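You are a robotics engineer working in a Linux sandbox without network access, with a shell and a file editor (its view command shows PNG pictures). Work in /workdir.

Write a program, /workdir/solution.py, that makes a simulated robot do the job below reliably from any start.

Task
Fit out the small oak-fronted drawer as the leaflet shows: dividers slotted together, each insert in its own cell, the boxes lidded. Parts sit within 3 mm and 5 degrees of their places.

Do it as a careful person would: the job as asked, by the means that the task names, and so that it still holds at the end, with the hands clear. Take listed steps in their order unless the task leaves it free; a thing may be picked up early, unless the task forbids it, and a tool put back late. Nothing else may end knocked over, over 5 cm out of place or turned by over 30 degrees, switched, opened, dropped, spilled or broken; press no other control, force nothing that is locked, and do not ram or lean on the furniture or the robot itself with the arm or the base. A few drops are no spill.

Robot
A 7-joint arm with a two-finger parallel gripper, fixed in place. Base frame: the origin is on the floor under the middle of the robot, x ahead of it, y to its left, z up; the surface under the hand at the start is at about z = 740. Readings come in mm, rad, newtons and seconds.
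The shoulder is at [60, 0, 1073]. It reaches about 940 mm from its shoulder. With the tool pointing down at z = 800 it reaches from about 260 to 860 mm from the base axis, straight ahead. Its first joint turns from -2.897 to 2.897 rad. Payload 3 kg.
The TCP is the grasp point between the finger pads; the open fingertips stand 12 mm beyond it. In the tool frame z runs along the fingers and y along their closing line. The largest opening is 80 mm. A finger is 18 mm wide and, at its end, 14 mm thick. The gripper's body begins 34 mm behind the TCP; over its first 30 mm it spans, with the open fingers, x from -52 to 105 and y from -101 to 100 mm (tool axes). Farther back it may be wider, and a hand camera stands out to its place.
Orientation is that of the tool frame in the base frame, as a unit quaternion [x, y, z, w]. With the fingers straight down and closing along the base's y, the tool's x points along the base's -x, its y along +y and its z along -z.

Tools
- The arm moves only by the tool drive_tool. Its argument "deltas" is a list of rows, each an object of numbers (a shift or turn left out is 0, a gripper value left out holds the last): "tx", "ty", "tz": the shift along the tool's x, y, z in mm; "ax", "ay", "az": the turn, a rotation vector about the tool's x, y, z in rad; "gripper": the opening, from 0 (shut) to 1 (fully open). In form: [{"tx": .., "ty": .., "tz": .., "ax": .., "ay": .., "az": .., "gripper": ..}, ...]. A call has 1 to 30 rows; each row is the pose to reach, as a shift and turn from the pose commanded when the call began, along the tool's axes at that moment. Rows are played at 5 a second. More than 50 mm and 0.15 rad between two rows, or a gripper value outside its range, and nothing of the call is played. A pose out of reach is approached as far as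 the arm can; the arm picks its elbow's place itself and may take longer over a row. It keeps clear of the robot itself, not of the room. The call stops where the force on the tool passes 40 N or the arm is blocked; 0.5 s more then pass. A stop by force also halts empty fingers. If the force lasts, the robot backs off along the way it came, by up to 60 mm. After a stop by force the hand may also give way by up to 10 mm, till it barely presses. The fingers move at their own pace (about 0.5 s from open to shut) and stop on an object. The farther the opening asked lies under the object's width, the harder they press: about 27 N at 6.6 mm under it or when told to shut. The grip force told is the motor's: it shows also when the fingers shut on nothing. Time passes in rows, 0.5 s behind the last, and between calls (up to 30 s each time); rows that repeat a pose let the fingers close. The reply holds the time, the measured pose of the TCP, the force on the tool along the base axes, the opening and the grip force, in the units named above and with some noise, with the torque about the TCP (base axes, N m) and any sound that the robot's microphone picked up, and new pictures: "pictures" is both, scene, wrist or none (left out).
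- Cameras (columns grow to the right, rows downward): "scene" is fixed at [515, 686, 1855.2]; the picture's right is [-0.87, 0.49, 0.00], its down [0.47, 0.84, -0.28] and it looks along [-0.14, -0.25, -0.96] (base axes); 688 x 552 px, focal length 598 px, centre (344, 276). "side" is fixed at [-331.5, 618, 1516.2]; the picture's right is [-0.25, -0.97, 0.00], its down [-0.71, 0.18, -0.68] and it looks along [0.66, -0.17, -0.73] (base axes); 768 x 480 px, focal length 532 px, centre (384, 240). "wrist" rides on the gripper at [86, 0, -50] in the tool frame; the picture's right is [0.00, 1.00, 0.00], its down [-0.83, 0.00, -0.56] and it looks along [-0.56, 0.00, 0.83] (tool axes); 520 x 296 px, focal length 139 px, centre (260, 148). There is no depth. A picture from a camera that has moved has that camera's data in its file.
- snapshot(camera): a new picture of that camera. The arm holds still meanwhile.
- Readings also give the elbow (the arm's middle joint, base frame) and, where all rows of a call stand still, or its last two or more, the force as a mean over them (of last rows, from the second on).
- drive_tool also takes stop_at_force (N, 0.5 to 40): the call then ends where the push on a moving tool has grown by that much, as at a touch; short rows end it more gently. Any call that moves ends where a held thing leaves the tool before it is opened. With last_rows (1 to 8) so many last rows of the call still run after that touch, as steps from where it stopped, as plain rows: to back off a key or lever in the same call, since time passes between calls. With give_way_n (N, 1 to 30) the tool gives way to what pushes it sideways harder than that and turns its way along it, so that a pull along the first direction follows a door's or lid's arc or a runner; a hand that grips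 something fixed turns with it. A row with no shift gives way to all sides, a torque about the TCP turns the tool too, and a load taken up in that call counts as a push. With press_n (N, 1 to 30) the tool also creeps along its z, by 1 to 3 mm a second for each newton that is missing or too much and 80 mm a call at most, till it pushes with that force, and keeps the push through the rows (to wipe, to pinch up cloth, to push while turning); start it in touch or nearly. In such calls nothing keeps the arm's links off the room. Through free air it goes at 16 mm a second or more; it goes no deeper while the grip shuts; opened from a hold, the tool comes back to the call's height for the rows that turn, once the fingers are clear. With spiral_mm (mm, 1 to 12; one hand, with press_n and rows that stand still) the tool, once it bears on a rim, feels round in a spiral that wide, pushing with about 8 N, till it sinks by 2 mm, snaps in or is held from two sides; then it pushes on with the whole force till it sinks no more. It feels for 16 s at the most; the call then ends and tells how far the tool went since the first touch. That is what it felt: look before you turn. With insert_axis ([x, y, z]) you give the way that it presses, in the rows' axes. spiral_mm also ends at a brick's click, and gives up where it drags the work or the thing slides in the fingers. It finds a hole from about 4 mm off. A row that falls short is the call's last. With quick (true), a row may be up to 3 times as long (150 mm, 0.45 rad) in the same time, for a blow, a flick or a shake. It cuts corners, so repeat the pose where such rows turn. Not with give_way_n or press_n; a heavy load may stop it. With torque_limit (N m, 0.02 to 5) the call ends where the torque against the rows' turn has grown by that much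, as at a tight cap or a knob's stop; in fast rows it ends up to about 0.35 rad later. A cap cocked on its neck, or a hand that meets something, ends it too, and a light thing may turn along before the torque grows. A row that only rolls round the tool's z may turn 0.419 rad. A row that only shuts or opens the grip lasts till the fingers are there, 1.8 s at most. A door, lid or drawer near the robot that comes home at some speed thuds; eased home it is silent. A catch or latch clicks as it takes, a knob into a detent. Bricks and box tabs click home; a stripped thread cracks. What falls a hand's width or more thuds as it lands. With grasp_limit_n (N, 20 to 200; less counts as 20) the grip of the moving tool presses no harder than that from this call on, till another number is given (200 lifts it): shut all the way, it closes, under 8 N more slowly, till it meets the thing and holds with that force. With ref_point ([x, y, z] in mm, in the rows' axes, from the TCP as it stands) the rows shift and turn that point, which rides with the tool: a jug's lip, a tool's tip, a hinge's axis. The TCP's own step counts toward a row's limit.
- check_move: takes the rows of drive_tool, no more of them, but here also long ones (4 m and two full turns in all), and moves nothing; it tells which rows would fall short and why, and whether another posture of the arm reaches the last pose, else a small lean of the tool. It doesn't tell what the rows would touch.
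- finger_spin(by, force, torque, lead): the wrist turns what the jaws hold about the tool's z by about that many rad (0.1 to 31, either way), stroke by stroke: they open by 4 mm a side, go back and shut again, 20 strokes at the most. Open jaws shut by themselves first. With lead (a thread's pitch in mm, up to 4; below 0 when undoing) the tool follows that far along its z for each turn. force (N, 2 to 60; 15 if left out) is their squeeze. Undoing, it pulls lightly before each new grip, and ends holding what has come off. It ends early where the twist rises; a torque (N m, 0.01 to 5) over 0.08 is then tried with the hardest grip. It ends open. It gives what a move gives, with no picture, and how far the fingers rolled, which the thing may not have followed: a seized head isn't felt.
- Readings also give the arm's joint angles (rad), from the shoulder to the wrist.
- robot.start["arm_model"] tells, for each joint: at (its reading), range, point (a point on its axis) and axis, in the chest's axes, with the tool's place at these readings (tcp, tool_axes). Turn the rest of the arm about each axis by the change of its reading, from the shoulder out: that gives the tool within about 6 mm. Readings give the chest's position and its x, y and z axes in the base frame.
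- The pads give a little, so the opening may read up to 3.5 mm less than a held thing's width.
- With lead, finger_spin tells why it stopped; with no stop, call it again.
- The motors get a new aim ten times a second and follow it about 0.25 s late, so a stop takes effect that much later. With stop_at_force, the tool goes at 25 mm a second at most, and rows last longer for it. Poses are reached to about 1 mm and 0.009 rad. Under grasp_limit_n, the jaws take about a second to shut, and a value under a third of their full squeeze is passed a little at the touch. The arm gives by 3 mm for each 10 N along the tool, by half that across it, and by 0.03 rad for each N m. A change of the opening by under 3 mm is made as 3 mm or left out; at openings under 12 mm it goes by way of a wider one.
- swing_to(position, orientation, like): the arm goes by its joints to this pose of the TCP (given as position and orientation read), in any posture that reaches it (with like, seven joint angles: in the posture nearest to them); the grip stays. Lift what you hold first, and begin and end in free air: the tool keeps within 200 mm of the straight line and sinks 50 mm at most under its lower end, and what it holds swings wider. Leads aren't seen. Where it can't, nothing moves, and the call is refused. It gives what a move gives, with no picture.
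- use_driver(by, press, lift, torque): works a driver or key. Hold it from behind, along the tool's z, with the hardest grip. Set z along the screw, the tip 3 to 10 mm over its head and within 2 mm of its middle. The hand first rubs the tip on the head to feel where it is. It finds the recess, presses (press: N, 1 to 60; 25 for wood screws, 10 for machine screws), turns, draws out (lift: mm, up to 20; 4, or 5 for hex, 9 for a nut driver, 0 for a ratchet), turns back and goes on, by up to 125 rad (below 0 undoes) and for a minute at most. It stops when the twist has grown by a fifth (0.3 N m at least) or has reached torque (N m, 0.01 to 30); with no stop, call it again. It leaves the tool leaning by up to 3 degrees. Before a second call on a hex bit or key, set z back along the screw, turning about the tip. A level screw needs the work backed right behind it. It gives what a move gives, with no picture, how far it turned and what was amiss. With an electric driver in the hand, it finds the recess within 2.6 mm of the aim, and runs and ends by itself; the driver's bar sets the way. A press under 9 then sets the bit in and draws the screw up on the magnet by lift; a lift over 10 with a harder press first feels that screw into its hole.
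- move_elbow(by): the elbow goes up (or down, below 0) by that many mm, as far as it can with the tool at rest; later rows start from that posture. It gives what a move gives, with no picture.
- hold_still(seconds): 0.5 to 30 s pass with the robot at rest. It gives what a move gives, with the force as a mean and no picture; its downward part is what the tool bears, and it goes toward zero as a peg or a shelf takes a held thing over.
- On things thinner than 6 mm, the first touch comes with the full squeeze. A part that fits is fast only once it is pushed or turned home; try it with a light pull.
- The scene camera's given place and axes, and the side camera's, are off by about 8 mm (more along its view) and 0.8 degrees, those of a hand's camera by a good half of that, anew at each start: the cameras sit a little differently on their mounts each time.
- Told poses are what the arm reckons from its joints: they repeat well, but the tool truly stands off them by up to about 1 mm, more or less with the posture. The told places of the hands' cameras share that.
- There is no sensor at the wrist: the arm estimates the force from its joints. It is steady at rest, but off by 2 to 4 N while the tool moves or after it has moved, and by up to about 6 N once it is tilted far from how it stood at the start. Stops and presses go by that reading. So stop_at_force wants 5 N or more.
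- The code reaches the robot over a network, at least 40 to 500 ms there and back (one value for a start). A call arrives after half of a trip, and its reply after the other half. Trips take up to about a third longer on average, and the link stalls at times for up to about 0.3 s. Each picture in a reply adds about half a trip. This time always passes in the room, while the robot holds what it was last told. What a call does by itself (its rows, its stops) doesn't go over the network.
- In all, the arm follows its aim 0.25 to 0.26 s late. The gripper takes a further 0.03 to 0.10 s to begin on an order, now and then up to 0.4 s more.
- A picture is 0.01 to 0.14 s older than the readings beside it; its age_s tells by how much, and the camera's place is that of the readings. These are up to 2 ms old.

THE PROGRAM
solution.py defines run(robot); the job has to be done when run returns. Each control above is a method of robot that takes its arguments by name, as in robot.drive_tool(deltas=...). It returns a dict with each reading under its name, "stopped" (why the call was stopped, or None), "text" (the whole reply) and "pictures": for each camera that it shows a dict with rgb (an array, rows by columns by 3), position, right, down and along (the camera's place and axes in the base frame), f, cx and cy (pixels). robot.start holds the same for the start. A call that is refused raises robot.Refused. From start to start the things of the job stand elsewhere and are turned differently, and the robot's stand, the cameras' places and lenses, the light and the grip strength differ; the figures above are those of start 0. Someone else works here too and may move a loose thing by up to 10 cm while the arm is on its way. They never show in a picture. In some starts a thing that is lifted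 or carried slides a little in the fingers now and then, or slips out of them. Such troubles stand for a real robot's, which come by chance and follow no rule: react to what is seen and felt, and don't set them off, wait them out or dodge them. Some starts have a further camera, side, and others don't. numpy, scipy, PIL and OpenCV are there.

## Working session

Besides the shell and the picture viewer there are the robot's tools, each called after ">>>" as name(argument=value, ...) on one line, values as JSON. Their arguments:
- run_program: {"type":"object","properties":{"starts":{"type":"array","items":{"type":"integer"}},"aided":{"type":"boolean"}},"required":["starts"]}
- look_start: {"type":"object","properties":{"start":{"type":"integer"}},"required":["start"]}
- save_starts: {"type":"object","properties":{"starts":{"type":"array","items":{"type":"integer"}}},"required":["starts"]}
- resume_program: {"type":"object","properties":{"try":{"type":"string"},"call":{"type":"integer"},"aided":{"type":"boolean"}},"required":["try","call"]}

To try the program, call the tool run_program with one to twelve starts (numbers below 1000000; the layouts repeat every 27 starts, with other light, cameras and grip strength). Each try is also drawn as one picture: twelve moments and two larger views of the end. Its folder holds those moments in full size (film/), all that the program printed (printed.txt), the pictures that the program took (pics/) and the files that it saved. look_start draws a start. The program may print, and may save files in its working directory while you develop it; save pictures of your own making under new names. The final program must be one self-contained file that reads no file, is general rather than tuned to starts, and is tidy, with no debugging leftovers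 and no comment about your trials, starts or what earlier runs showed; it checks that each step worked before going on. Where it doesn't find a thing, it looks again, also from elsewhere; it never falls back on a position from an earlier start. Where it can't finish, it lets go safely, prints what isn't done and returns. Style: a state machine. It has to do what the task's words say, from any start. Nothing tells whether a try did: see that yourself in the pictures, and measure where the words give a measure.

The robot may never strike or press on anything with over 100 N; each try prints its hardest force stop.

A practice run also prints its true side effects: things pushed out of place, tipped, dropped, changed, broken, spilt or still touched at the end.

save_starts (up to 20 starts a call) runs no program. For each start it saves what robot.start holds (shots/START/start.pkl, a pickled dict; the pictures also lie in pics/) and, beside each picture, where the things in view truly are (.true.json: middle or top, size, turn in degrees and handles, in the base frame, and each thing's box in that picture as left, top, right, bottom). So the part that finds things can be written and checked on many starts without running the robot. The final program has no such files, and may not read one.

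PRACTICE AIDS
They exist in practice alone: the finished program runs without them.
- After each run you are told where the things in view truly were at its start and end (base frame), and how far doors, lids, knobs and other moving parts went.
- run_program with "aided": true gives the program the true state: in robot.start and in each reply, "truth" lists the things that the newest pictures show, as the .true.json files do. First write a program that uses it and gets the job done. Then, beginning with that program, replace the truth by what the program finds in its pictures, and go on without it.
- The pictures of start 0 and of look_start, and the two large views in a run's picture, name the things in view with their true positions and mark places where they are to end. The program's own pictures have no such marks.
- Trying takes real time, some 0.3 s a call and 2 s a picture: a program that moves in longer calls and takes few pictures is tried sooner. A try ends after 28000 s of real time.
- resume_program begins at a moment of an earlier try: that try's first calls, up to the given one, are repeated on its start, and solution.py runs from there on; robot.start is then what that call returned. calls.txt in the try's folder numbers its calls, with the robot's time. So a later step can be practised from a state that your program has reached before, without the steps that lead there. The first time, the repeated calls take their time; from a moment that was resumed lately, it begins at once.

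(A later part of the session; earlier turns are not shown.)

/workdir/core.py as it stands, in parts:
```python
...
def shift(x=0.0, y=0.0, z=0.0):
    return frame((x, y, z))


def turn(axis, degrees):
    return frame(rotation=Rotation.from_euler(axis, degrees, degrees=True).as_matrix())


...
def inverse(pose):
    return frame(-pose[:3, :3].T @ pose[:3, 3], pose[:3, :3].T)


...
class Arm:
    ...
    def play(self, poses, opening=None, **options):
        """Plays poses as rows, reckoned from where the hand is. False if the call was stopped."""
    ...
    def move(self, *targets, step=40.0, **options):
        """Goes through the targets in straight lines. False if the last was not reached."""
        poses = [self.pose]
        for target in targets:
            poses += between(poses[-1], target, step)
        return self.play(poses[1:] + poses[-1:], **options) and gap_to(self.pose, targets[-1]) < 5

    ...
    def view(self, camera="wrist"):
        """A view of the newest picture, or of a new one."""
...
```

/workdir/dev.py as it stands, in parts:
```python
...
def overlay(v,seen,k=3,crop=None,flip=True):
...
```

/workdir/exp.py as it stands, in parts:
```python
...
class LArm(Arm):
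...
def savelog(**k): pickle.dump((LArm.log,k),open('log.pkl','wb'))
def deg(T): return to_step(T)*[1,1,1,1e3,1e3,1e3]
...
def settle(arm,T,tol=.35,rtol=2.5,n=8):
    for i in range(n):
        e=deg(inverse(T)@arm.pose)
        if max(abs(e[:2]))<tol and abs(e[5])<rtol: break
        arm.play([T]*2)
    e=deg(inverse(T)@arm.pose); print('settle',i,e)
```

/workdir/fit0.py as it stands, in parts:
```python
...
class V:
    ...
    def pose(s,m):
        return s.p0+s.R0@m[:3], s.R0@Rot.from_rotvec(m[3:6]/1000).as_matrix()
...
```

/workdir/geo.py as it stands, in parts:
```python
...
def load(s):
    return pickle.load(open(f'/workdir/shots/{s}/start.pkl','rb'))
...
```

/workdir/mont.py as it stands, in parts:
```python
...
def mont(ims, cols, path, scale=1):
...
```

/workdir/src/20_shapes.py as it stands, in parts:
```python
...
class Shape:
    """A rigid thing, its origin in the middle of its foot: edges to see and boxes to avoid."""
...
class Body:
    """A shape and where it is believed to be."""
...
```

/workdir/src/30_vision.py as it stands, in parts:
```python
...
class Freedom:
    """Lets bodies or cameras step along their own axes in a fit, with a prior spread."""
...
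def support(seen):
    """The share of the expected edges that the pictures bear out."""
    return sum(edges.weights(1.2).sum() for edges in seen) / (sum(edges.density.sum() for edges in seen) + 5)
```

>>> run_program(starts=[0], aided=true)

```text
start 0: the program ran to its end; ended at 67 s after 38 calls; force stops 0; side effects: dr long1 is still touched; picture: runs/010_start0/film.png
truly, at the start (base frame, mm): long divider middle [108.0, 740.0, 766.0], turned 45.0 degrees; long divider middle [197.0, 651.0, 766.0], turned 45.0 degrees; short divider middle [79.0, 770.0, 766.0], turned 45.0 degrees; short divider middle [138.0, 711.0, 766.0], turned 45.0 degrees; short divider middle [168.0, 681.0, 766.0], turned 45.0 degrees; walnut box middle [787.0, 499.0, 768.0], turned 119.0 degrees; walnut lid middle [380.0, 222.0, 754.0], turned 126.0 degrees; walnut box middle [600.0, 53.0, 768.0], turned 58.0 degrees; walnut lid middle [506.0, 100.0, 754.0], turned 52.0 degrees; walnut box middle [713.0, 213.0, 768.0], turned -29.0 degrees; walnut lid middle [665.0, 117.0, 754.0], turned 46.0 degrees; steel brush cup middle [534.0, 360.0, 783.0], turned 65.0 degrees; cherry lipstick block middle [471.0, 264.0, 774.0], turned -144.0 degrees; steel brush cup middle [702.0, 322.0, 783.0], turned 51.0 degrees; cherry lipstick block middle [613.0, 172.0, 774.0], turned -42.0 degrees; black ring stand middle [584.0, 254.0, 776.0], turned -38.0 degrees
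truly, at the end (base frame, mm): long divider middle [108.0, 740.0, 766.0], turned 45.0 degrees; long divider middle [384.0, 526.0, 815.0], turned 135.0 degrees; short divider middle [79.0, 770.0, 766.0], turned 45.0 degrees; short divider middle [138.0, 711.0, 766.0], turned 45.0 degrees; short divider middle [168.0, 681.0, 766.0], turned 45.0 degrees; walnut box middle [787.0, 499.0, 768.0], turned 119.0 degrees; walnut lid middle [380.0, 222.0, 754.0], turned 126.0 degrees; walnut box middle [600.0, 53.0, 768.0], turned 58.0 degrees; walnut lid middle [506.0, 100.0, 754.0], turned 52.0 degrees; walnut box middle [713.0, 213.0, 768.0], turned -29.0 degrees; walnut lid middle [665.0, 117.0, 754.0], turned 46.0 degrees; steel brush cup middle [534.0, 360.0, 783.0], turned 65.0 degrees; cherry lipstick block middle [471.0, 264.0, 774.0], turned -144.0 degrees; steel brush cup middle [702.0, 322.0, 783.0], turned 51.0 degrees; cherry lipstick block middle [613.0, 172.0, 774.0], turned -42.0 degrees; black ring stand middle [584.0, 254.0, 776.0], turned -38.0 degrees
True True [405.62 480.04 873.43] [0.738, 0.44, 0.164, 2.012, 0.265, 0.777, 1.133]
True True [393.22 534.49 872.35] [0.764, 0.766, 0.291, 1.44, -0.103, 1.391, 0.278]
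True True [330.54 543.4  874.81] [0.691, 0.534, 0.487, 1.908, -0.51, 0.908, -0.709]
True True [314.17 484.6  877.59] [0.517, 0.314, 0.553, 2.323, -0.995, 0.457, -1.571]
mount [-2.36 -1.18  0.06 10.17  1.15  1.55] [360.52 501.51 740.  ] -45.210862762658856 0.7577300463275611
rack [197.57 650.43 746.  ] 44.806937158491884 0.7531848550457821
settle 3 [ 0.04  0.11 -0.5   0.65  8.92 -2.01]
pre [-17.43   0.32  38.35  -0.64  -8.92  -0.8 ]
5.4 [ 2.  -1.9  0.4] 27.0
[ 2.2 -1.6 -0.7]
held [-18.14  -0.42  38.94   0.79 -11.87   6.07] 0.7519454708505554
held [-17.78  -0.66  38.4    6.1  -12.84   3.69] 0.5482431026525594
view [ 0.58 -0.49 -0.25 -2.58 -1.2   1.06] 0.745106031839682
off [ -0.26  -0.17   1.06 -11.3   -2.21   1.82]
settle 5 [ 0.34  0.23  0.58  1.32 -0.17  0.12]
held [-17.63  -0.7   38.32   8.09 -12.89   4.18] 0.5287884886070636
view [ 0.5  -0.65 -0.24 -2.12 -0.4   1.03] 0.7548746104424457
off [-0.59  0.17 -0.66 -3.63  0.71  1.15]
settle 7 [ 0.14 -0.42  0.24 -1.61 -1.45  3.32]
[ 0.04 -0.65  1.94 -1.61 -1.45  3.32] [ 2.4 -1.2 -0.8] [0.38, 0.36, 0.12] None
[ 0.15 -0.67  4.34 -1.61 -1.45  3.32] [ 1.7 -1.1 -1.1] [0.31, 0.32, 0.07] None
[ 0.4  -0.4   6.05 -1.61 -1.45  3.32] [ 1.8 -0.9 -1.2] [0.3, 0.41, 0.29] None
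[ 0.3  -0.64  8.44 -1.61 -1.45  3.32] [ 1.4 -1.4 -1.6] [0.32, 0.26, 0.16] None
[ 0.34 -0.59 10.34 -1.61 -1.45  3.32] [ 2.  -0.9 -1.4] [0.23, 0.15, 0.24] None
[ 0.25 -0.67 11.64 -1.61 -1.45  3.32] [ 2.6 -0.9 -1.3] [0.33, 0.31, 0.12] None
[ 0.28 -0.63 14.24 -1.61 -1.45  3.32] [ 1.7 -0.3 -1.3] [0.29, 0.13, 0.16] None
[ 0.47 -0.58 15.95 -1.61 -1.45  3.32] [ 1.5 -0.2 -1.1] [0.21, 0.09, 0.26] None
```

```bash
cd /workdir; ls runs/010_start0 runs/010_start0/pics; cat runs/010_start0/calls.txt | tail -22; python3 -c "
import pickle
L,k=pickle.load(open('runs/010_start0/log.pkl','rb')); print(L[-1]['text'])"
```

```text
runs/010_start0:
calls.txt
film
film.png
log.pkl
ov.png
pics
printed.txt
solution.py

runs/010_start0/pics:
000_scene.json
000_scene.png
000_side.json
000_side.png
000_wrist.json
000_wrist.png
001_wrist.json
001_wrist.png
002_wrist.json
002_wrist.png
004_wrist.json
004_wrist.png
005_wrist.json
005_wrist.png
007_wrist.json
007_wrist.png
014_wrist.json
014_wrist.png
017_wrist.json
017_wrist.png
019_wrist.json
019_wrist.png
026_wrist.json
026_wrist.png
048_scene.json
048_scene.png
049_wrist.json
049_wrist.png
17 37.9 s drive_tool
18 39.1 s drive_tool
19 40.4 s drive_tool
20 40.6 s snapshot
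21 42.0 s drive_tool
22 43.2 s drive_tool
23 44.5 s drive_tool
24 45.8 s drive_tool
25 47.0 s drive_tool
26 48.2 s drive_tool
27 49.4 s drive_tool
28 50.6 s drive_tool
29 52.6 s drive_tool
30 54.5 s drive_tool
31 56.3 s drive_tool
32 58.1 s drive_tool
33 60.0 s drive_tool
34 61.9 s drive_tool
35 63.7 s drive_tool
36 65.5 s drive_tool
37 65.9 s snapshot
38 66.4 s snapshot
t: 65.5
position: [396.7, 513.1, 832.5]
orientation: [0.923, -0.384, 0.004, 0.008]
contact_force: [1.5, -0.2, -1.1]
mean force: [1.38, -0.2, -1.01]
ft_torque: [0.21, 0.09, 0.26]
finger_gap: 5.4
grip_force: 26.6
joint angles: [0.482, 0.627, 0.531, 1.939, -0.485, 0.719, -1.045]
elbow: [256.0, 149.2, 1286.9]
joints allow a turn about the tool's z of: [4.014, -2.967]
chest position: [0.0, -0.1, 1073.2]
chest axes: [[1.0, 0.0, 0.0], [0.0, 1.0, 0.0], [0.0, 0.0, 1.0]]
```

View /workdir/runs/010_start0/ov.png

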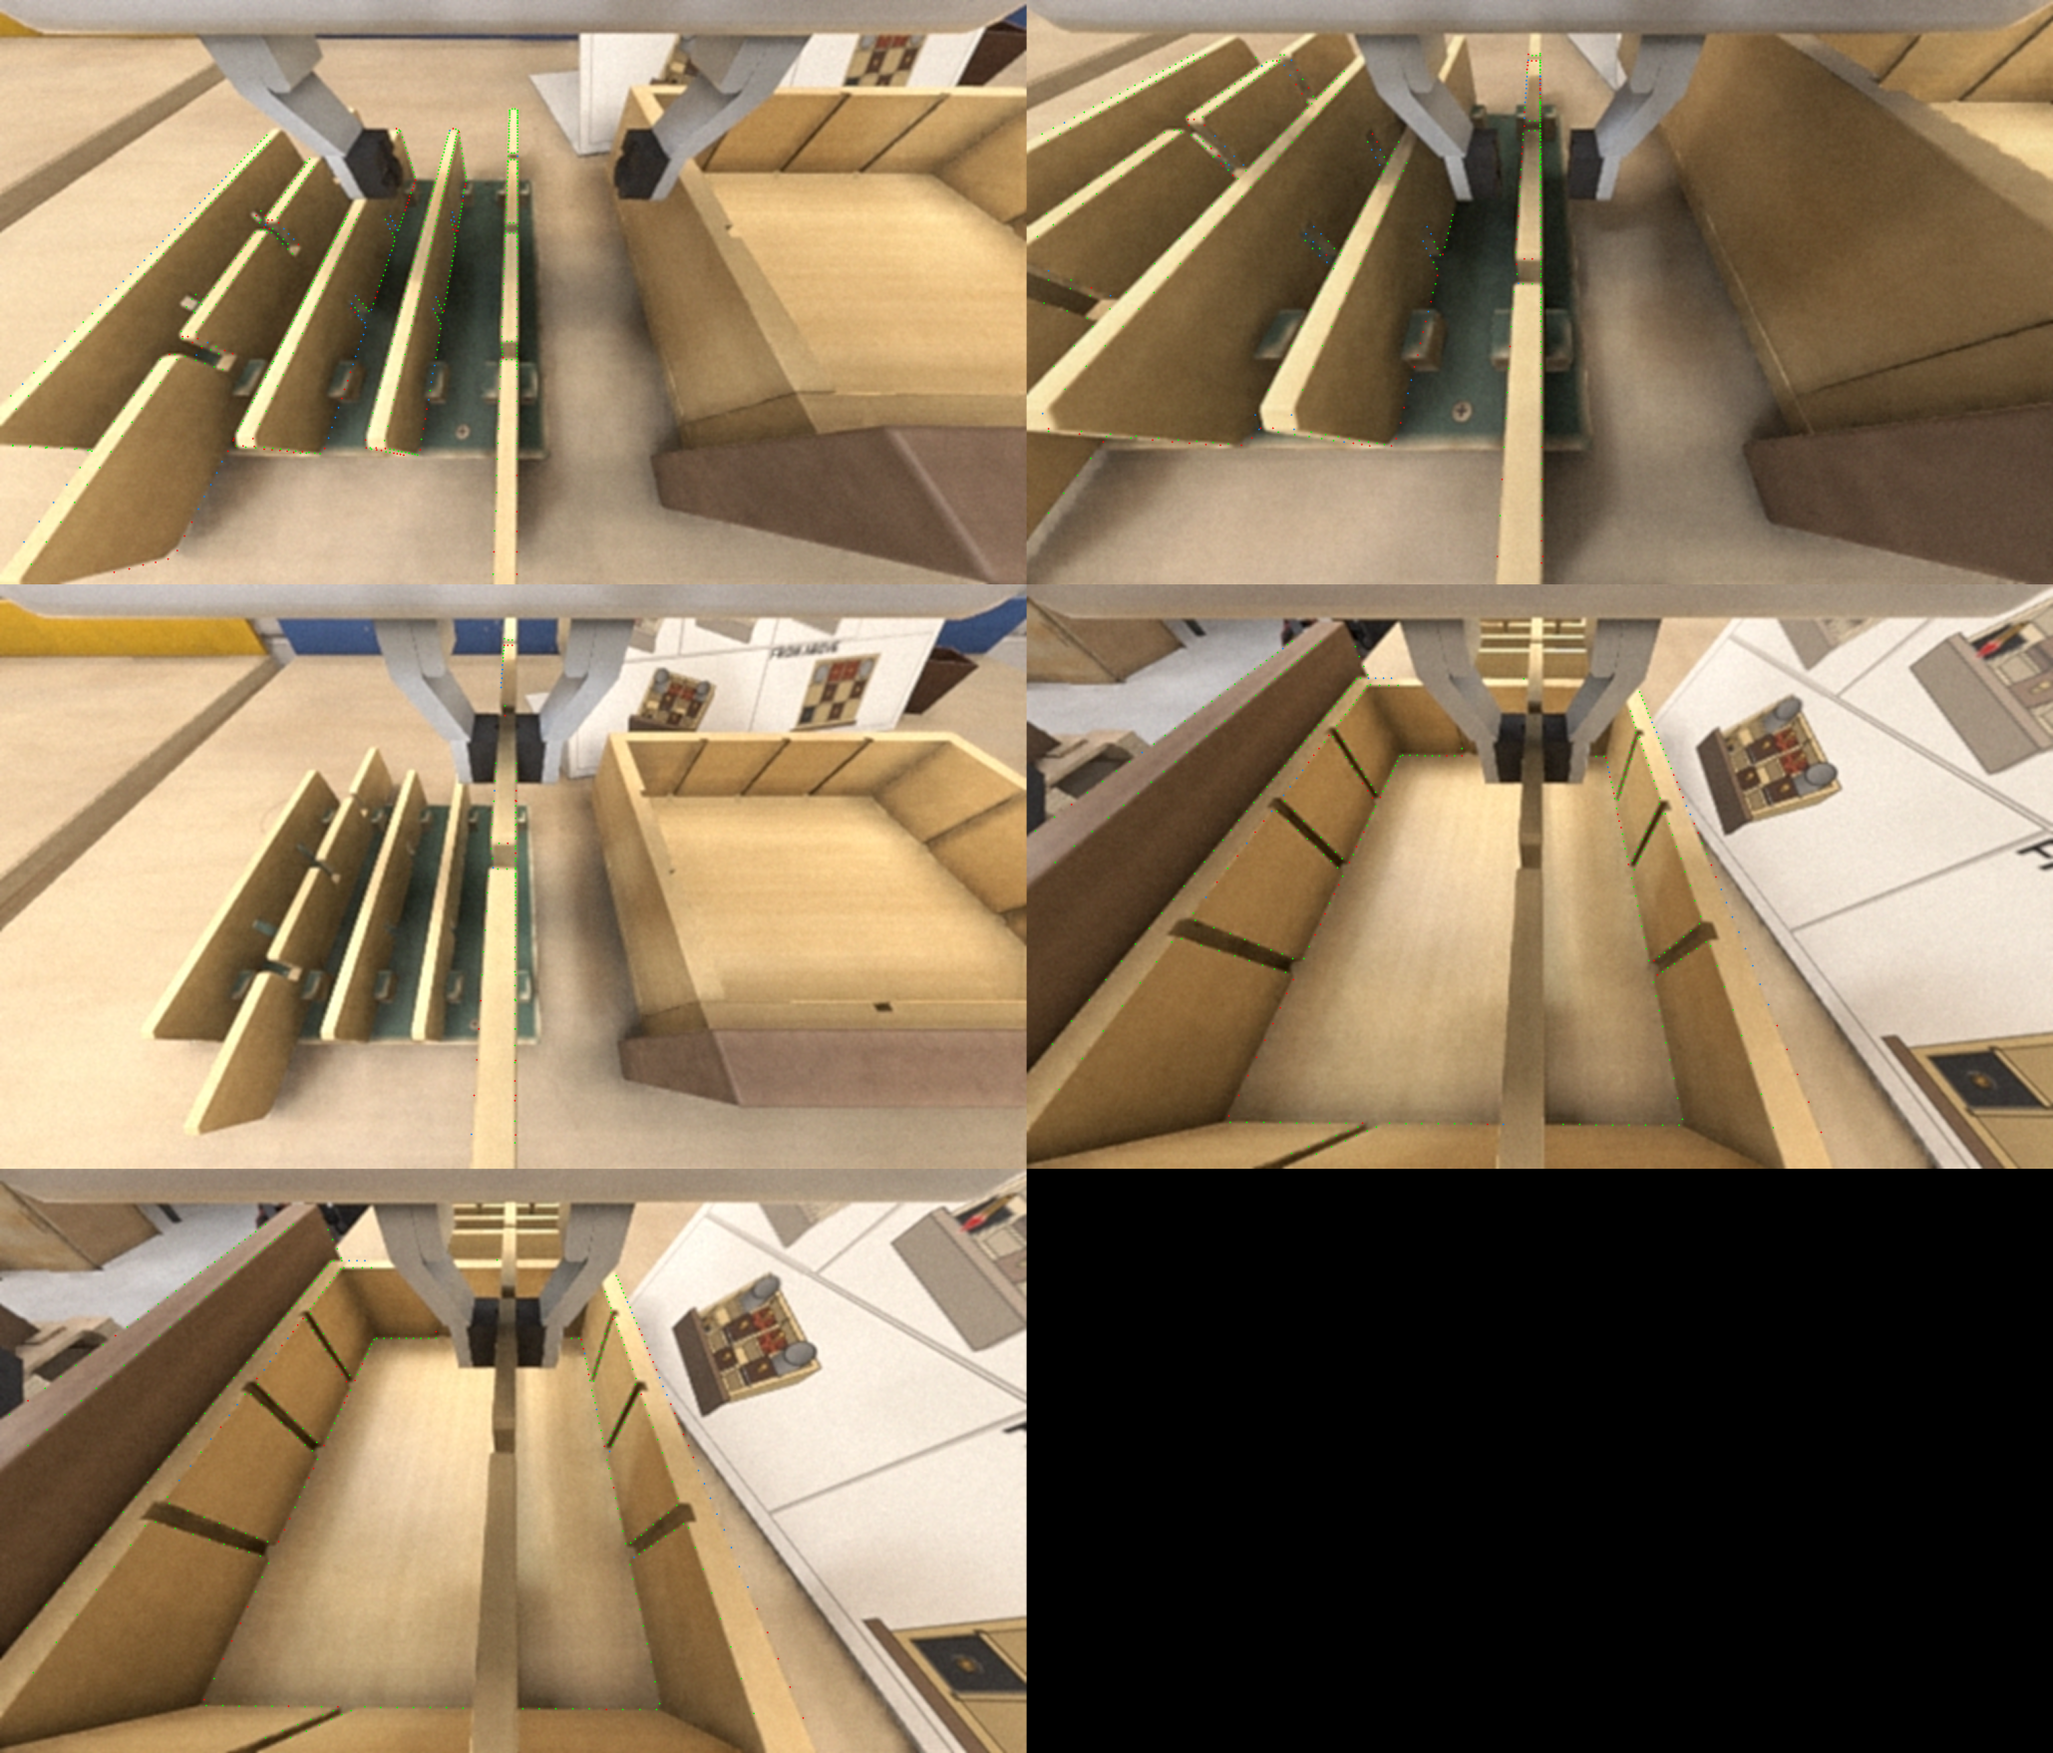

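```bash
cd /workdir; cat >> exp.py <<'EOF'
def resume_state(robot):
    arm=LArm(robot); T,Dp,rel,arm.mount,arm.camera_samples=pickle.load(open('/workdir/state.pkl','rb'))
    return arm,T,Body(DRAWER,Dp),rel
def held_fit(arm,shape,rel,sig=(2,.5,2,.002,.05,.005)):
    v=arm.view(); s=Shape(shape.kind,shape.height,shape.spacing); s.edges=shape.edges*([1]*6+[0]*3); s.boxes=shape.boxes
    d=Body(s,v.pose@rel); seen=fit([v],[d],[Freedom([d],sig,pivot=(0,0,38))],reaches=(6,4,2.5,1.5,1.5)); return v,seen,inverse(v.pose)@d.pose
EOF
cat > solution.py <<'EOF'
import sys; sys.path.insert(0,'/workdir')
from exp import *
def run(robot):
    arm,T,D,rel=resume_state(robot); S=SHAPES['long divider']
    v,seen,r0=held_fit(arm,S,rel); print(deg(inverse(rel)@r0),support(seen))
    for off in [(0,.7),(0,-.7),(.8,0),(-.8,0),(0,1.2),(0,-1.2),(1.3,0),(-1.3,0),(0,1.8),(0,-1.8),(1.9,0),(-1.9,0)]:
        U=T@shift(*off); arm.move(U); settle(arm,U,tol=.3,rtol=3,n=5); f0=arm.force.copy(); t0=np.array(arm.reply['ft_torque'])
        P=arm.pose.copy(); ok=arm.play([shift(z=-k)@P for k in (2,4,5,6,7,8,9,10,10,10,10)],stop_at_force=8)
        R=arm.pose[:3,:3]; e=deg(inverse(T)@arm.pose)
        v,seen,r=held_fit(arm,S,rel); d=deg(inverse(r0)@r)
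        print(off,'at',e,'F',(arm.force-f0)@R,(arm.reply['ft_torque']-t0)@R,arm.stopped,'inhand',d,round(support(seen),2))
        arm.move(shift(z=10)@arm.pose,step=5)
        if abs(d[4])>15: break
    savelog()
EOF
```

```text
(no output)
```

>>> resume_program(try="010_start0", call=28)

```text
start 0: the program ran to its end; ended at 165 s after 82 calls; force stops 0; side effects: dr long1 is still touched; picture: runs/011_start0/film.png
truly, at the start (base frame, mm): long divider middle [108.0, 740.0, 766.0], turned 45.0 degrees; long divider middle [197.0, 651.0, 766.0], turned 45.0 degrees; short divider middle [79.0, 770.0, 766.0], turned 45.0 degrees; short divider middle [138.0, 711.0, 766.0], turned 45.0 degrees; short divider middle [168.0, 681.0, 766.0], turned 45.0 degrees; walnut box middle [787.0, 499.0, 768.0], turned 119.0 degrees; walnut lid middle [380.0, 222.0, 754.0], turned 126.0 degrees; walnut box middle [600.0, 53.0, 768.0], turned 58.0 degrees; walnut lid middle [506.0, 100.0, 754.0], turned 52.0 degrees; walnut box middle [713.0, 213.0, 768.0], turned -29.0 degrees; walnut lid middle [665.0, 117.0, 754.0], turned 46.0 degrees; steel brush cup middle [534.0, 360.0, 783.0], turned 65.0 degrees; cherry lipstick block middle [471.0, 264.0, 774.0], turned -144.0 degrees; steel brush cup middle [702.0, 322.0, 783.0], turned 51.0 degrees; cherry lipstick block middle [613.0, 172.0, 774.0], turned -42.0 degrees; black ring stand middle [584.0, 254.0, 776.0], turned -38.0 degrees
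truly, at the end (base frame, mm): long divider middle [108.0, 740.0, 766.0], turned 45.0 degrees; long divider middle [382.0, 527.0, 830.0], turned 135.0 degrees; short divider middle [79.0, 770.0, 766.0], turned 45.0 degrees; short divider middle [138.0, 711.0, 766.0], turned 45.0 degrees; short divider middle [168.0, 681.0, 766.0], turned 45.0 degrees; walnut box middle [787.0, 499.0, 768.0], turned 119.0 degrees; walnut lid middle [380.0, 222.0, 754.0], turned 126.0 degrees; walnut box middle [600.0, 53.0, 768.0], turned 58.0 degrees; walnut lid middle [506.0, 100.0, 754.0], turned 52.0 degrees; walnut box middle [713.0, 213.0, 768.0], turned -29.0 degrees; walnut lid middle [665.0, 117.0, 754.0], turned 46.0 degrees; steel brush cup middle [534.0, 360.0, 783.0], turned 65.0 degrees; cherry lipstick block middle [471.0, 264.0, 774.0], turned -144.0 degrees; steel brush cup middle [702.0, 322.0, 783.0], turned 51.0 degrees; cherry lipstick block middle [613.0, 172.0, 774.0], turned -42.0 degrees; black ring stand middle [584.0, 254.0, 776.0], turned -38.0 degrees
056130562316998
settle 4 [-0.42 -0.26 -0.46 -2.67  1.16  0.71]
(0, 0.7) at [-0.13 -0.08  8.94 -3.12 -5.14  0.68] F [ 1.07 -0.34 -1.19] [ 0.07 -0.14 -0.21] None inhand [ 0.53  0.03 -0.1  -0.66 -4.37  1.34] 0.83
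settle 2 [-0.21 -0.21  0.03  4.72 -1.9   0.75]
(0, -0.7) at [ 0.07 -0.44  9.64  4.27 -8.2   0.72] F [ 0.51 -0.48 -3.  ] [ 0.11 -0.12 -0.26] None inhand [ 0.53  0.04 -0.01 -0.3  -4.55  0.84] 0.81
settle 0 [-0.1  -0.27  0.15 -2.67  1.16  0.71]
(0.8, 0) at [ 0.28 -0.79  9.64 -2.67  1.16  0.71] F [ 0.3   0.3  -1.09] [-0.02 -0.29 -0.22] None inhand [ 0.46  0.04  0.02 -0.5  -4.16  1.24] 0.82
settle 3 [ 0.1   0.3  -0.47 -4.52  1.93  0.7 ]
(-0.8, 0) at [-0.63 -0.43  9.03 -2.35 -3.3   0.69] F [ 2.21  0.23 -1.17] [ 0.01 -0.24  0.16] None inhand [ 0.7   0.    0.14 -0.86 -7.68  1.17] 0.83
settle 4 [-0.07  0.58 -0.24 -3.75  3.78  0.72]
(0, 1.2) at [-0.61  1.    7.34  0.68  4.09  3.36] F [-0.74 -1.64 -6.23] [-0.09 -0.01  0.1 ] None inhand [ 0.88  0.23 -0.32  2.   -6.64 -1.56] 0.84
settle 2 [ 0.01 -0.06 -0.47 -1.91  3.01  0.73]
(0, -1.2) at [ 0.14 -1.22  9.43 -2.35 -3.3   0.69] F [ 2.07 -0.33 -1.68] [-0.14 -0.25 -0.13] None inhand [  1.01   0.1    0.06  -0.69 -10.3    2.48] 0.83
settle 2 [0.11 0.01 0.06 2.55 3.33 0.76]
(1.3, 0) at [ 1.05 -0.3  10.16  3.64  0.72  0.76] F [-0.84 -0.28 -0.52] [-0.03 -0.03 -0.11] None inhand [ 0.8   0.02  0.19 -0.26 -9.04  0.59] 0.78
settle 0 [-0.11 -0.13 -0.48  2.55  3.33  0.76]
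(-1.3, 0) at [-0.84 -0.65  9.02  3.19 -5.59  0.72] F [ 0.51 -0.63 -1.5 ] [ 0.11 -0.2  -0.04] None inhand [  0.88   0.1    0.14  -0.66 -12.85   2.15] 0.8
settle 0 [-0.14 -0.09 -0.44 -7.58 -5.46  0.64]
(0, 1.8) at [-1.03  0.86  7.34 -7.16  0.84  3.29] F [ 0.43  0.71 -0.48] [-0.08  0.07 -0.14] stopped in row 10: the force on the tool changed by as much as was asked; the commanded pose now lies on the row's line, as far along as the tool got inhand [ 0.63  0.23 -0.28  1.76 -4.43 -1.84] 0.83
settle 4 [-0.15  0.25  0.32 -4.47  1.96 -5.61]
(0, -1.8) at [-0.61 -1.69  7.42 -4.47  1.96 -5.61] F [ 0.01  1.99 -5.57] [ 0.05  0.32 -0.05] None inhand [ 0.24  0.13 -0.07 -0.77  0.04  3.31] 0.79
settle 4 [-0.29 -0.07  0.87 -2.65  1.19 -2.99]
(1.9, 0) at [ 1.48 -0.44  9.96 -3.4  -0.66 -3.76] F [-1.19  0.08 -0.92] [-0.    0.14  0.2 ] None inhand [ 0.54  0.17 -0.11  0.8   1.69  0.11] 0.84
settle 4 [-0.58  0.64  0.41 -4.55  1.92  3.31]
(-1.9, 0) at [-1.81 -0.21  7.41 -4.23 -2.54  3.29] F [ 0.65  0.94 -6.78] [-0.14 -0.27 -0.12] None inhand [ 0.86  0.14  0.22 -0.76 -6.85  2.65] 0.81
```

```bash
cd /workdir; cat > solution.py <<'EOF'
import sys; sys.path.insert(0,'/workdir')
from exp import *
def run(robot):
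    arm,T,D,rel=resume_state(robot); S=SHAPES['long divider']
    v,seen,r0=held_fit(arm,S,rel); T=T@shift(0,-.35)
    def rep(tag):
        R=arm.pose[:3,:3]; e=deg(inverse(T)@arm.pose); F=(arm.force-f0)@R; tq=(arm.reply['ft_torque']-t0)@R; st=arm.stopped
        v,seen,r=held_fit(arm,S,rel); d=deg(inverse(r0)@r)
        print(tag,'at',e,'F',F,tq,st and st[:150],'inhand',d,round(support(seen),2))
    U=T@shift(0,2.2); arm.move(U); settle(arm,U,tol=.3,rtol=3,n=5); f0=arm.force.copy(); t0=np.array(arm.reply['ft_torque'])
    P=arm.pose.copy(); arm.play([shift(z=-k)@P for k in (2,4,5,6,7,8,9,10,10)],stop_at_force=6); rep('both')
    arm.play([arm.pose]*3,press_n=8,spiral_mm=3); print(arm.reply['text'][:400]); rep('spiral')
    arm.move(arm.pose@shift(z=-(arm.pose[2,3]-T[2,3])*-1),step=8); rep('up')
    U=T@shift(-150)@turn('z',.9)@shift(150); arm.move(U); settle(arm,U,tol=.3,rtol=4,n=5); f0=arm.force.copy(); t0=np.array(arm.reply['ft_torque'])
    for j in range(4):
        P=arm.pose.copy(); arm.play([shift(z=-k)@P for k in (1,2,3,3,3)],stop_at_force=6); rep('one')
    savelog()
EOF
```

```text
(no output)
```

>>> resume_program(try="010_start0", call=28)

```text
start 0: the program ran to its end; ended at 83 s after 22 calls; force stops 0; side effects: dr long1 is still touched; picture: runs/012_start0/film.png
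truly, at the start (base frame, mm): long divider middle [108.0, 740.0, 766.0], turned 45.0 degrees; long divider middle [197.0, 651.0, 766.0], turned 45.0 degrees; short divider middle [79.0, 770.0, 766.0], turned 45.0 degrees; short divider middle [138.0, 711.0, 766.0], turned 45.0 degrees; short divider middle [168.0, 681.0, 766.0], turned 45.0 degrees; walnut box middle [787.0, 499.0, 768.0], turned 119.0 degrees; walnut lid middle [380.0, 222.0, 754.0], turned 126.0 degrees; walnut box middle [600.0, 53.0, 768.0], turned 58.0 degrees; walnut lid middle [506.0, 100.0, 754.0], turned 52.0 degrees; walnut box middle [713.0, 213.0, 768.0], turned -29.0 degrees; walnut lid middle [665.0, 117.0, 754.0], turned 46.0 degrees; steel brush cup middle [534.0, 360.0, 783.0], turned 65.0 degrees; cherry lipstick block middle [471.0, 264.0, 774.0], turned -144.0 degrees; steel brush cup middle [702.0, 322.0, 783.0], turned 51.0 degrees; cherry lipstick block middle [613.0, 172.0, 774.0], turned -42.0 degrees; black ring stand middle [584.0, 254.0, 776.0], turned -38.0 degrees
truly, at the end (base frame, mm): long divider middle [108.0, 740.0, 766.0], turned 45.0 degrees; long divider middle [381.0, 526.0, 822.0], turned 134.0 degrees; short divider middle [79.0, 770.0, 766.0], turned 45.0 degrees; short divider middle [138.0, 711.0, 766.0], turned 45.0 degrees; short divider middle [168.0, 681.0, 766.0], turned 45.0 degrees; walnut box middle [787.0, 499.0, 768.0], turned 119.0 degrees; walnut lid middle [380.0, 222.0, 754.0], turned 126.0 degrees; walnut box middle [600.0, 53.0, 768.0], turned 58.0 degrees; walnut lid middle [506.0, 100.0, 754.0], turned 52.0 degrees; walnut box middle [713.0, 213.0, 768.0], turned -29.0 degrees; walnut lid middle [665.0, 117.0, 754.0], turned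 46.0 degrees; steel brush cup middle [534.0, 360.0, 783.0], turned 65.0 degrees; cherry lipstick block middle [471.0, 264.0, 774.0], turned -144.0 degrees; steel brush cup middle [702.0, 322.0, 783.0], turned 51.0 degrees; cherry lipstick block middle [613.0, 172.0, 774.0], turned -42.0 degrees; black ring stand middle [584.0, 254.0, 776.0], turned -38.0 degrees
settle 0 [-0.22  0.21  0.36  3.97 -3.73 -1.11]
both at [-0.73  1.64  6.45  3.95 -3.74  0.74] F [-1.18 -0.34 -1.92] [-0.09  0.25  0.09] stopped in row 8: the force on the tool changed by as much as was asked; the commanded pose now lies on the row's line, as far along as the tool got inhand [ 0.56  0.21 -0.28  2.03 -3.23 -1.96] 0.83
t: 63.5
position: [397.6, 511.9, 808.6]
orientation: [0.924, -0.38, -0.035, -0.003]
contact_force: [1.9, -3.4, 1.3]
mean force: [1.42, -2.77, 4.8]
ft_torque: [0.51, 0.22, 0.04]
finger_gap: 5.4
grip_force: 27.2
joint angles: [0.433, 0.689, 0.553, 1.941, -0.456, 0.654, -1.11]
elbow: [273.0, 146.9, 1272.0]
joints allow a turn about the tool's z of: [4.014, -2.793]
the tool went since the first touch:
spiral at [  1.6   -0.26  39.87 -11.08 -81.93  -5.32] F [ 1.98  0.05 -2.14] [0.07 0.03 0.14] stopped in row 3: it sank and bears again, or is held from two sides; the commanded pose is now the measured one inhand [  3.63   0.33  -1.71   1.48 -82.51   0.02] 0.71
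up at [  5.08  -0.35   0.71 -11.05 -81.88  -7.93] F [ 0.31 -1.65  1.25] [-0.05  0.16  0.02] None inhand [  3.79   0.36  -1.81   1.3  -84.1    0.44] 0.81
settle 4 [ 0.3  -0.72 -0.44 -0.42  6.67 -3.41]
one at [-0.11  1.82  2.56 -2.01  2.95 14.11] F [ 0.51  0.35 -0.49] [ 0.04 -0.04  0.05] None inhand [   6.44    0.29    1.47    0.92 -117.46    1.05] 0.74
one at [-0.24  1.57  6.35 -2.01  2.95 14.11] F [-0.12  0.3  -1.  ] [ 0.05 -0.11  0.09] None inhand [  4.06   0.32  -1.8    0.51 -87.22   1.56] 0.72
one at [ 0.01  1.54  8.76 -2.01  2.95 14.11] F [-0.19  0.09 -1.  ] [ 0.02 -0.01  0.04] None inhand [   7.84    0.22    2.85    1.35 -132.42   -0.12] 0.71
one at [-0.39  1.72 11.95 -2.01  2.95 14.11] F [-1.38  0.6  -1.42] [0.17 0.22 0.01] None inhand [  3.95   0.24  -1.83   0.84 -85.42   0.66] 0.72
```

```bash
cd /workdir; cat > solution.py <<'EOF'
import sys; sys.path.insert(0,'/workdir')
from exp import *
def run(robot):
    arm,T,D,rel=resume_state(robot); S=SHAPES['long divider']
    v,seen,r0=held_fit(arm,S,rel); T=T@shift(0,-.35); ims=[]
    def rep(tag):
        R=arm.pose[:3,:3]; e=deg(inverse(T)@arm.pose); F=(arm.force-f0)@R; tq=(arm.reply['ft_torque']-t0)@R; st=arm.stopped
        v,seen,r=held_fit(arm,S,rel); d=deg(inverse(r0)@r); ims.append(overlay(v,seen,2)[:,400:640])
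        print(tag,'at',e,'F',F,tq,st and st[:50],'inhand',d,round(support(seen),2))
    U=T@shift(-150)@turn('z',.6)@shift(150); arm.move(U); settle(arm,U,tol=.3,rtol=4,n=5); f0=arm.force.copy(); t0=np.array(arm.reply['ft_torque'])
    for j in range(4):
        P=arm.pose.copy(); arm.play([shift(z=-k)@P for k in (1,2,3,3,3)],stop_at_force=6); rep('one')
    for j in range(4):
        P=arm.pose.copy(); arm.play([shift(z=-.3*k)@P@shift(0,-.25*k) for k in (1,2,3,3,3)],stop_at_force=6); rep('slide')
    for j in range(3):
        P=arm.pose.copy(); arm.play([shift(z=-k)@P for k in (5,10,15,15,15)],stop_at_force=8); rep('down')
    mont(ims,6,'ov.png'); savelog()
EOF
```

```text
(no output)
```

>>> resume_program(try="010_start0", call=28)

```text
start 0: the program ran to its end; ended at 80 s after 26 calls; force stops 0; side effects: dr long1 is still touched; picture: runs/013_start0/film.png
truly, at the start (base frame, mm): long divider middle [108.0, 740.0, 766.0], turned 45.0 degrees; long divider middle [197.0, 651.0, 766.0], turned 45.0 degrees; short divider middle [79.0, 770.0, 766.0], turned 45.0 degrees; short divider middle [138.0, 711.0, 766.0], turned 45.0 degrees; short divider middle [168.0, 681.0, 766.0], turned 45.0 degrees; walnut box middle [787.0, 499.0, 768.0], turned 119.0 degrees; walnut lid middle [380.0, 222.0, 754.0], turned 126.0 degrees; walnut box middle [600.0, 53.0, 768.0], turned 58.0 degrees; walnut lid middle [506.0, 100.0, 754.0], turned 52.0 degrees; walnut box middle [713.0, 213.0, 768.0], turned -29.0 degrees; walnut lid middle [665.0, 117.0, 754.0], turned 46.0 degrees; steel brush cup middle [534.0, 360.0, 783.0], turned 65.0 degrees; cherry lipstick block middle [471.0, 264.0, 774.0], turned -144.0 degrees; steel brush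 cup middle [702.0, 322.0, 783.0], turned 51.0 degrees; cherry lipstick block middle [613.0, 172.0, 774.0], turned -42.0 degrees; black ring stand middle [584.0, 254.0, 776.0], turned -38.0 degrees
truly, at the end (base frame, mm): long divider middle [108.0, 740.0, 766.0], turned 45.0 degrees; long divider middle [385.0, 527.0, 775.0], turned 135.0 degrees; short divider middle [79.0, 770.0, 766.0], turned 45.0 degrees; short divider middle [138.0, 711.0, 766.0], turned 45.0 degrees; short divider middle [168.0, 681.0, 766.0], turned 45.0 degrees; walnut box middle [787.0, 499.0, 768.0], turned 119.0 degrees; walnut lid middle [380.0, 222.0, 754.0], turned 126.0 degrees; walnut box middle [600.0, 53.0, 768.0], turned 58.0 degrees; walnut lid middle [506.0, 100.0, 754.0], turned 52.0 degrees; walnut box middle [713.0, 213.0, 768.0], turned -29.0 degrees; walnut lid middle [665.0, 117.0, 754.0], turned 46.0 degrees; steel brush cup middle [534.0, 360.0, 783.0], turned 65.0 degrees; cherry lipstick block middle [471.0, 264.0, 774.0], turned -144.0 degrees; steel brush cup middle [702.0, 322.0, 783.0], turned 51.0 degrees; cherry lipstick block middle [613.0, 172.0, 774.0], turned -42.0 degrees; black ring stand middle [584.0, 254.0, 776.0], turned -38.0 degrees
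settle 2 [ 0.14 -0.08  0.26 -1.69 -1.49  1.78]
one at [ 0.52  1.46  3.06 -1.68 -1.5  12.25] F [-0.15 -0.14  0.3 ] [ 0.03 -0.06  0.08] None inhand [-0.15 -0.03  0.05 -0.06  0.45 -0.26] 0.81
one at [ 0.47  1.71  6.06 -1.68 -1.5  12.25] F [-0.86 -1.4  -0.73] [-0.07  0.07  0.16] None inhand [-0.06 -0.01  0.01 -0.06  0.27  0.01] 0.8
one at [-0.1   1.85  6.86 -1.99  2.96 11.49] F [ 0.01 -0.58 -4.61] [-0.07  0.16  0.03] None inhand [ 0.16  0.03 -0.09 -0.98  5.77  1.77] 0.82
one at [-0.11  1.84  7.06 -1.24  4.82 12.28] F [ 0.27 -1.28 -0.01] [-0.12  0.09  0.01] stopped in row 5: the force on the tool changed by inhand [-0.31  0.   -0.03 -0.83  9.6   1.32] 0.82
slide at [-0.04  0.64  7.35 -0.13  2.21  9.66] F [ 0.39 -0.89 -2.8 ] [-0.14  0.19 -0.08] None inhand [-0.01 -0.02 -0.24 -0.82  7.8   1.66] 0.81
slide at [ 0.03  0.14  7.44 -1.98  2.97  9.65] F [ 1.18  1.54 -5.66] [-0.09  0.27 -0.15] None inhand [-0.28 -0.07 -0.06 -1.91  9.76  3.39] 0.79
slide at [-0.04 -0.07  7.54 -3.82  3.74  9.64] F [ 1.26  1.77 -5.75] [-0.11  0.29 -0.16] None inhand [-0.1   0.08 -0.2   0.03  9.06  4.05] 0.81
slide at [ 0.17 -1.1  11.93 -2.71  1.13  7.02] F [0.15 2.12 0.13] [-0.04  0.04 -0.02] None inhand [ 0.61  0.17 -0.18  0.34  0.46  8.42] 0.79
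down at [-0.11 -0.89 26.13 -2.73  1.14  7.79] F [-0.05  2.05 -0.07] [ 0.05  0.08 -0.06] None inhand [  0.89   0.2    0.02   0.33 -10.12   8.71] 0.81
down at [ 0.03 -1.53 40.43  0.2  -2.24  7.79] F [ 0.12  3.06 -2.07] [ 0.03  0.33 -0.16] None inhand [  1.53   0.28   0.     0.33 -22.85   9.13] 0.74
down at [-0.19 -1.97 55.33  0.96 -0.39  7.81] F [-0.01  0.28  0.5 ] [-0.02  0.22 -0.22] None inhand [  1.79   0.21   0.21   0.14 -29.37   7.89] 0.69
```

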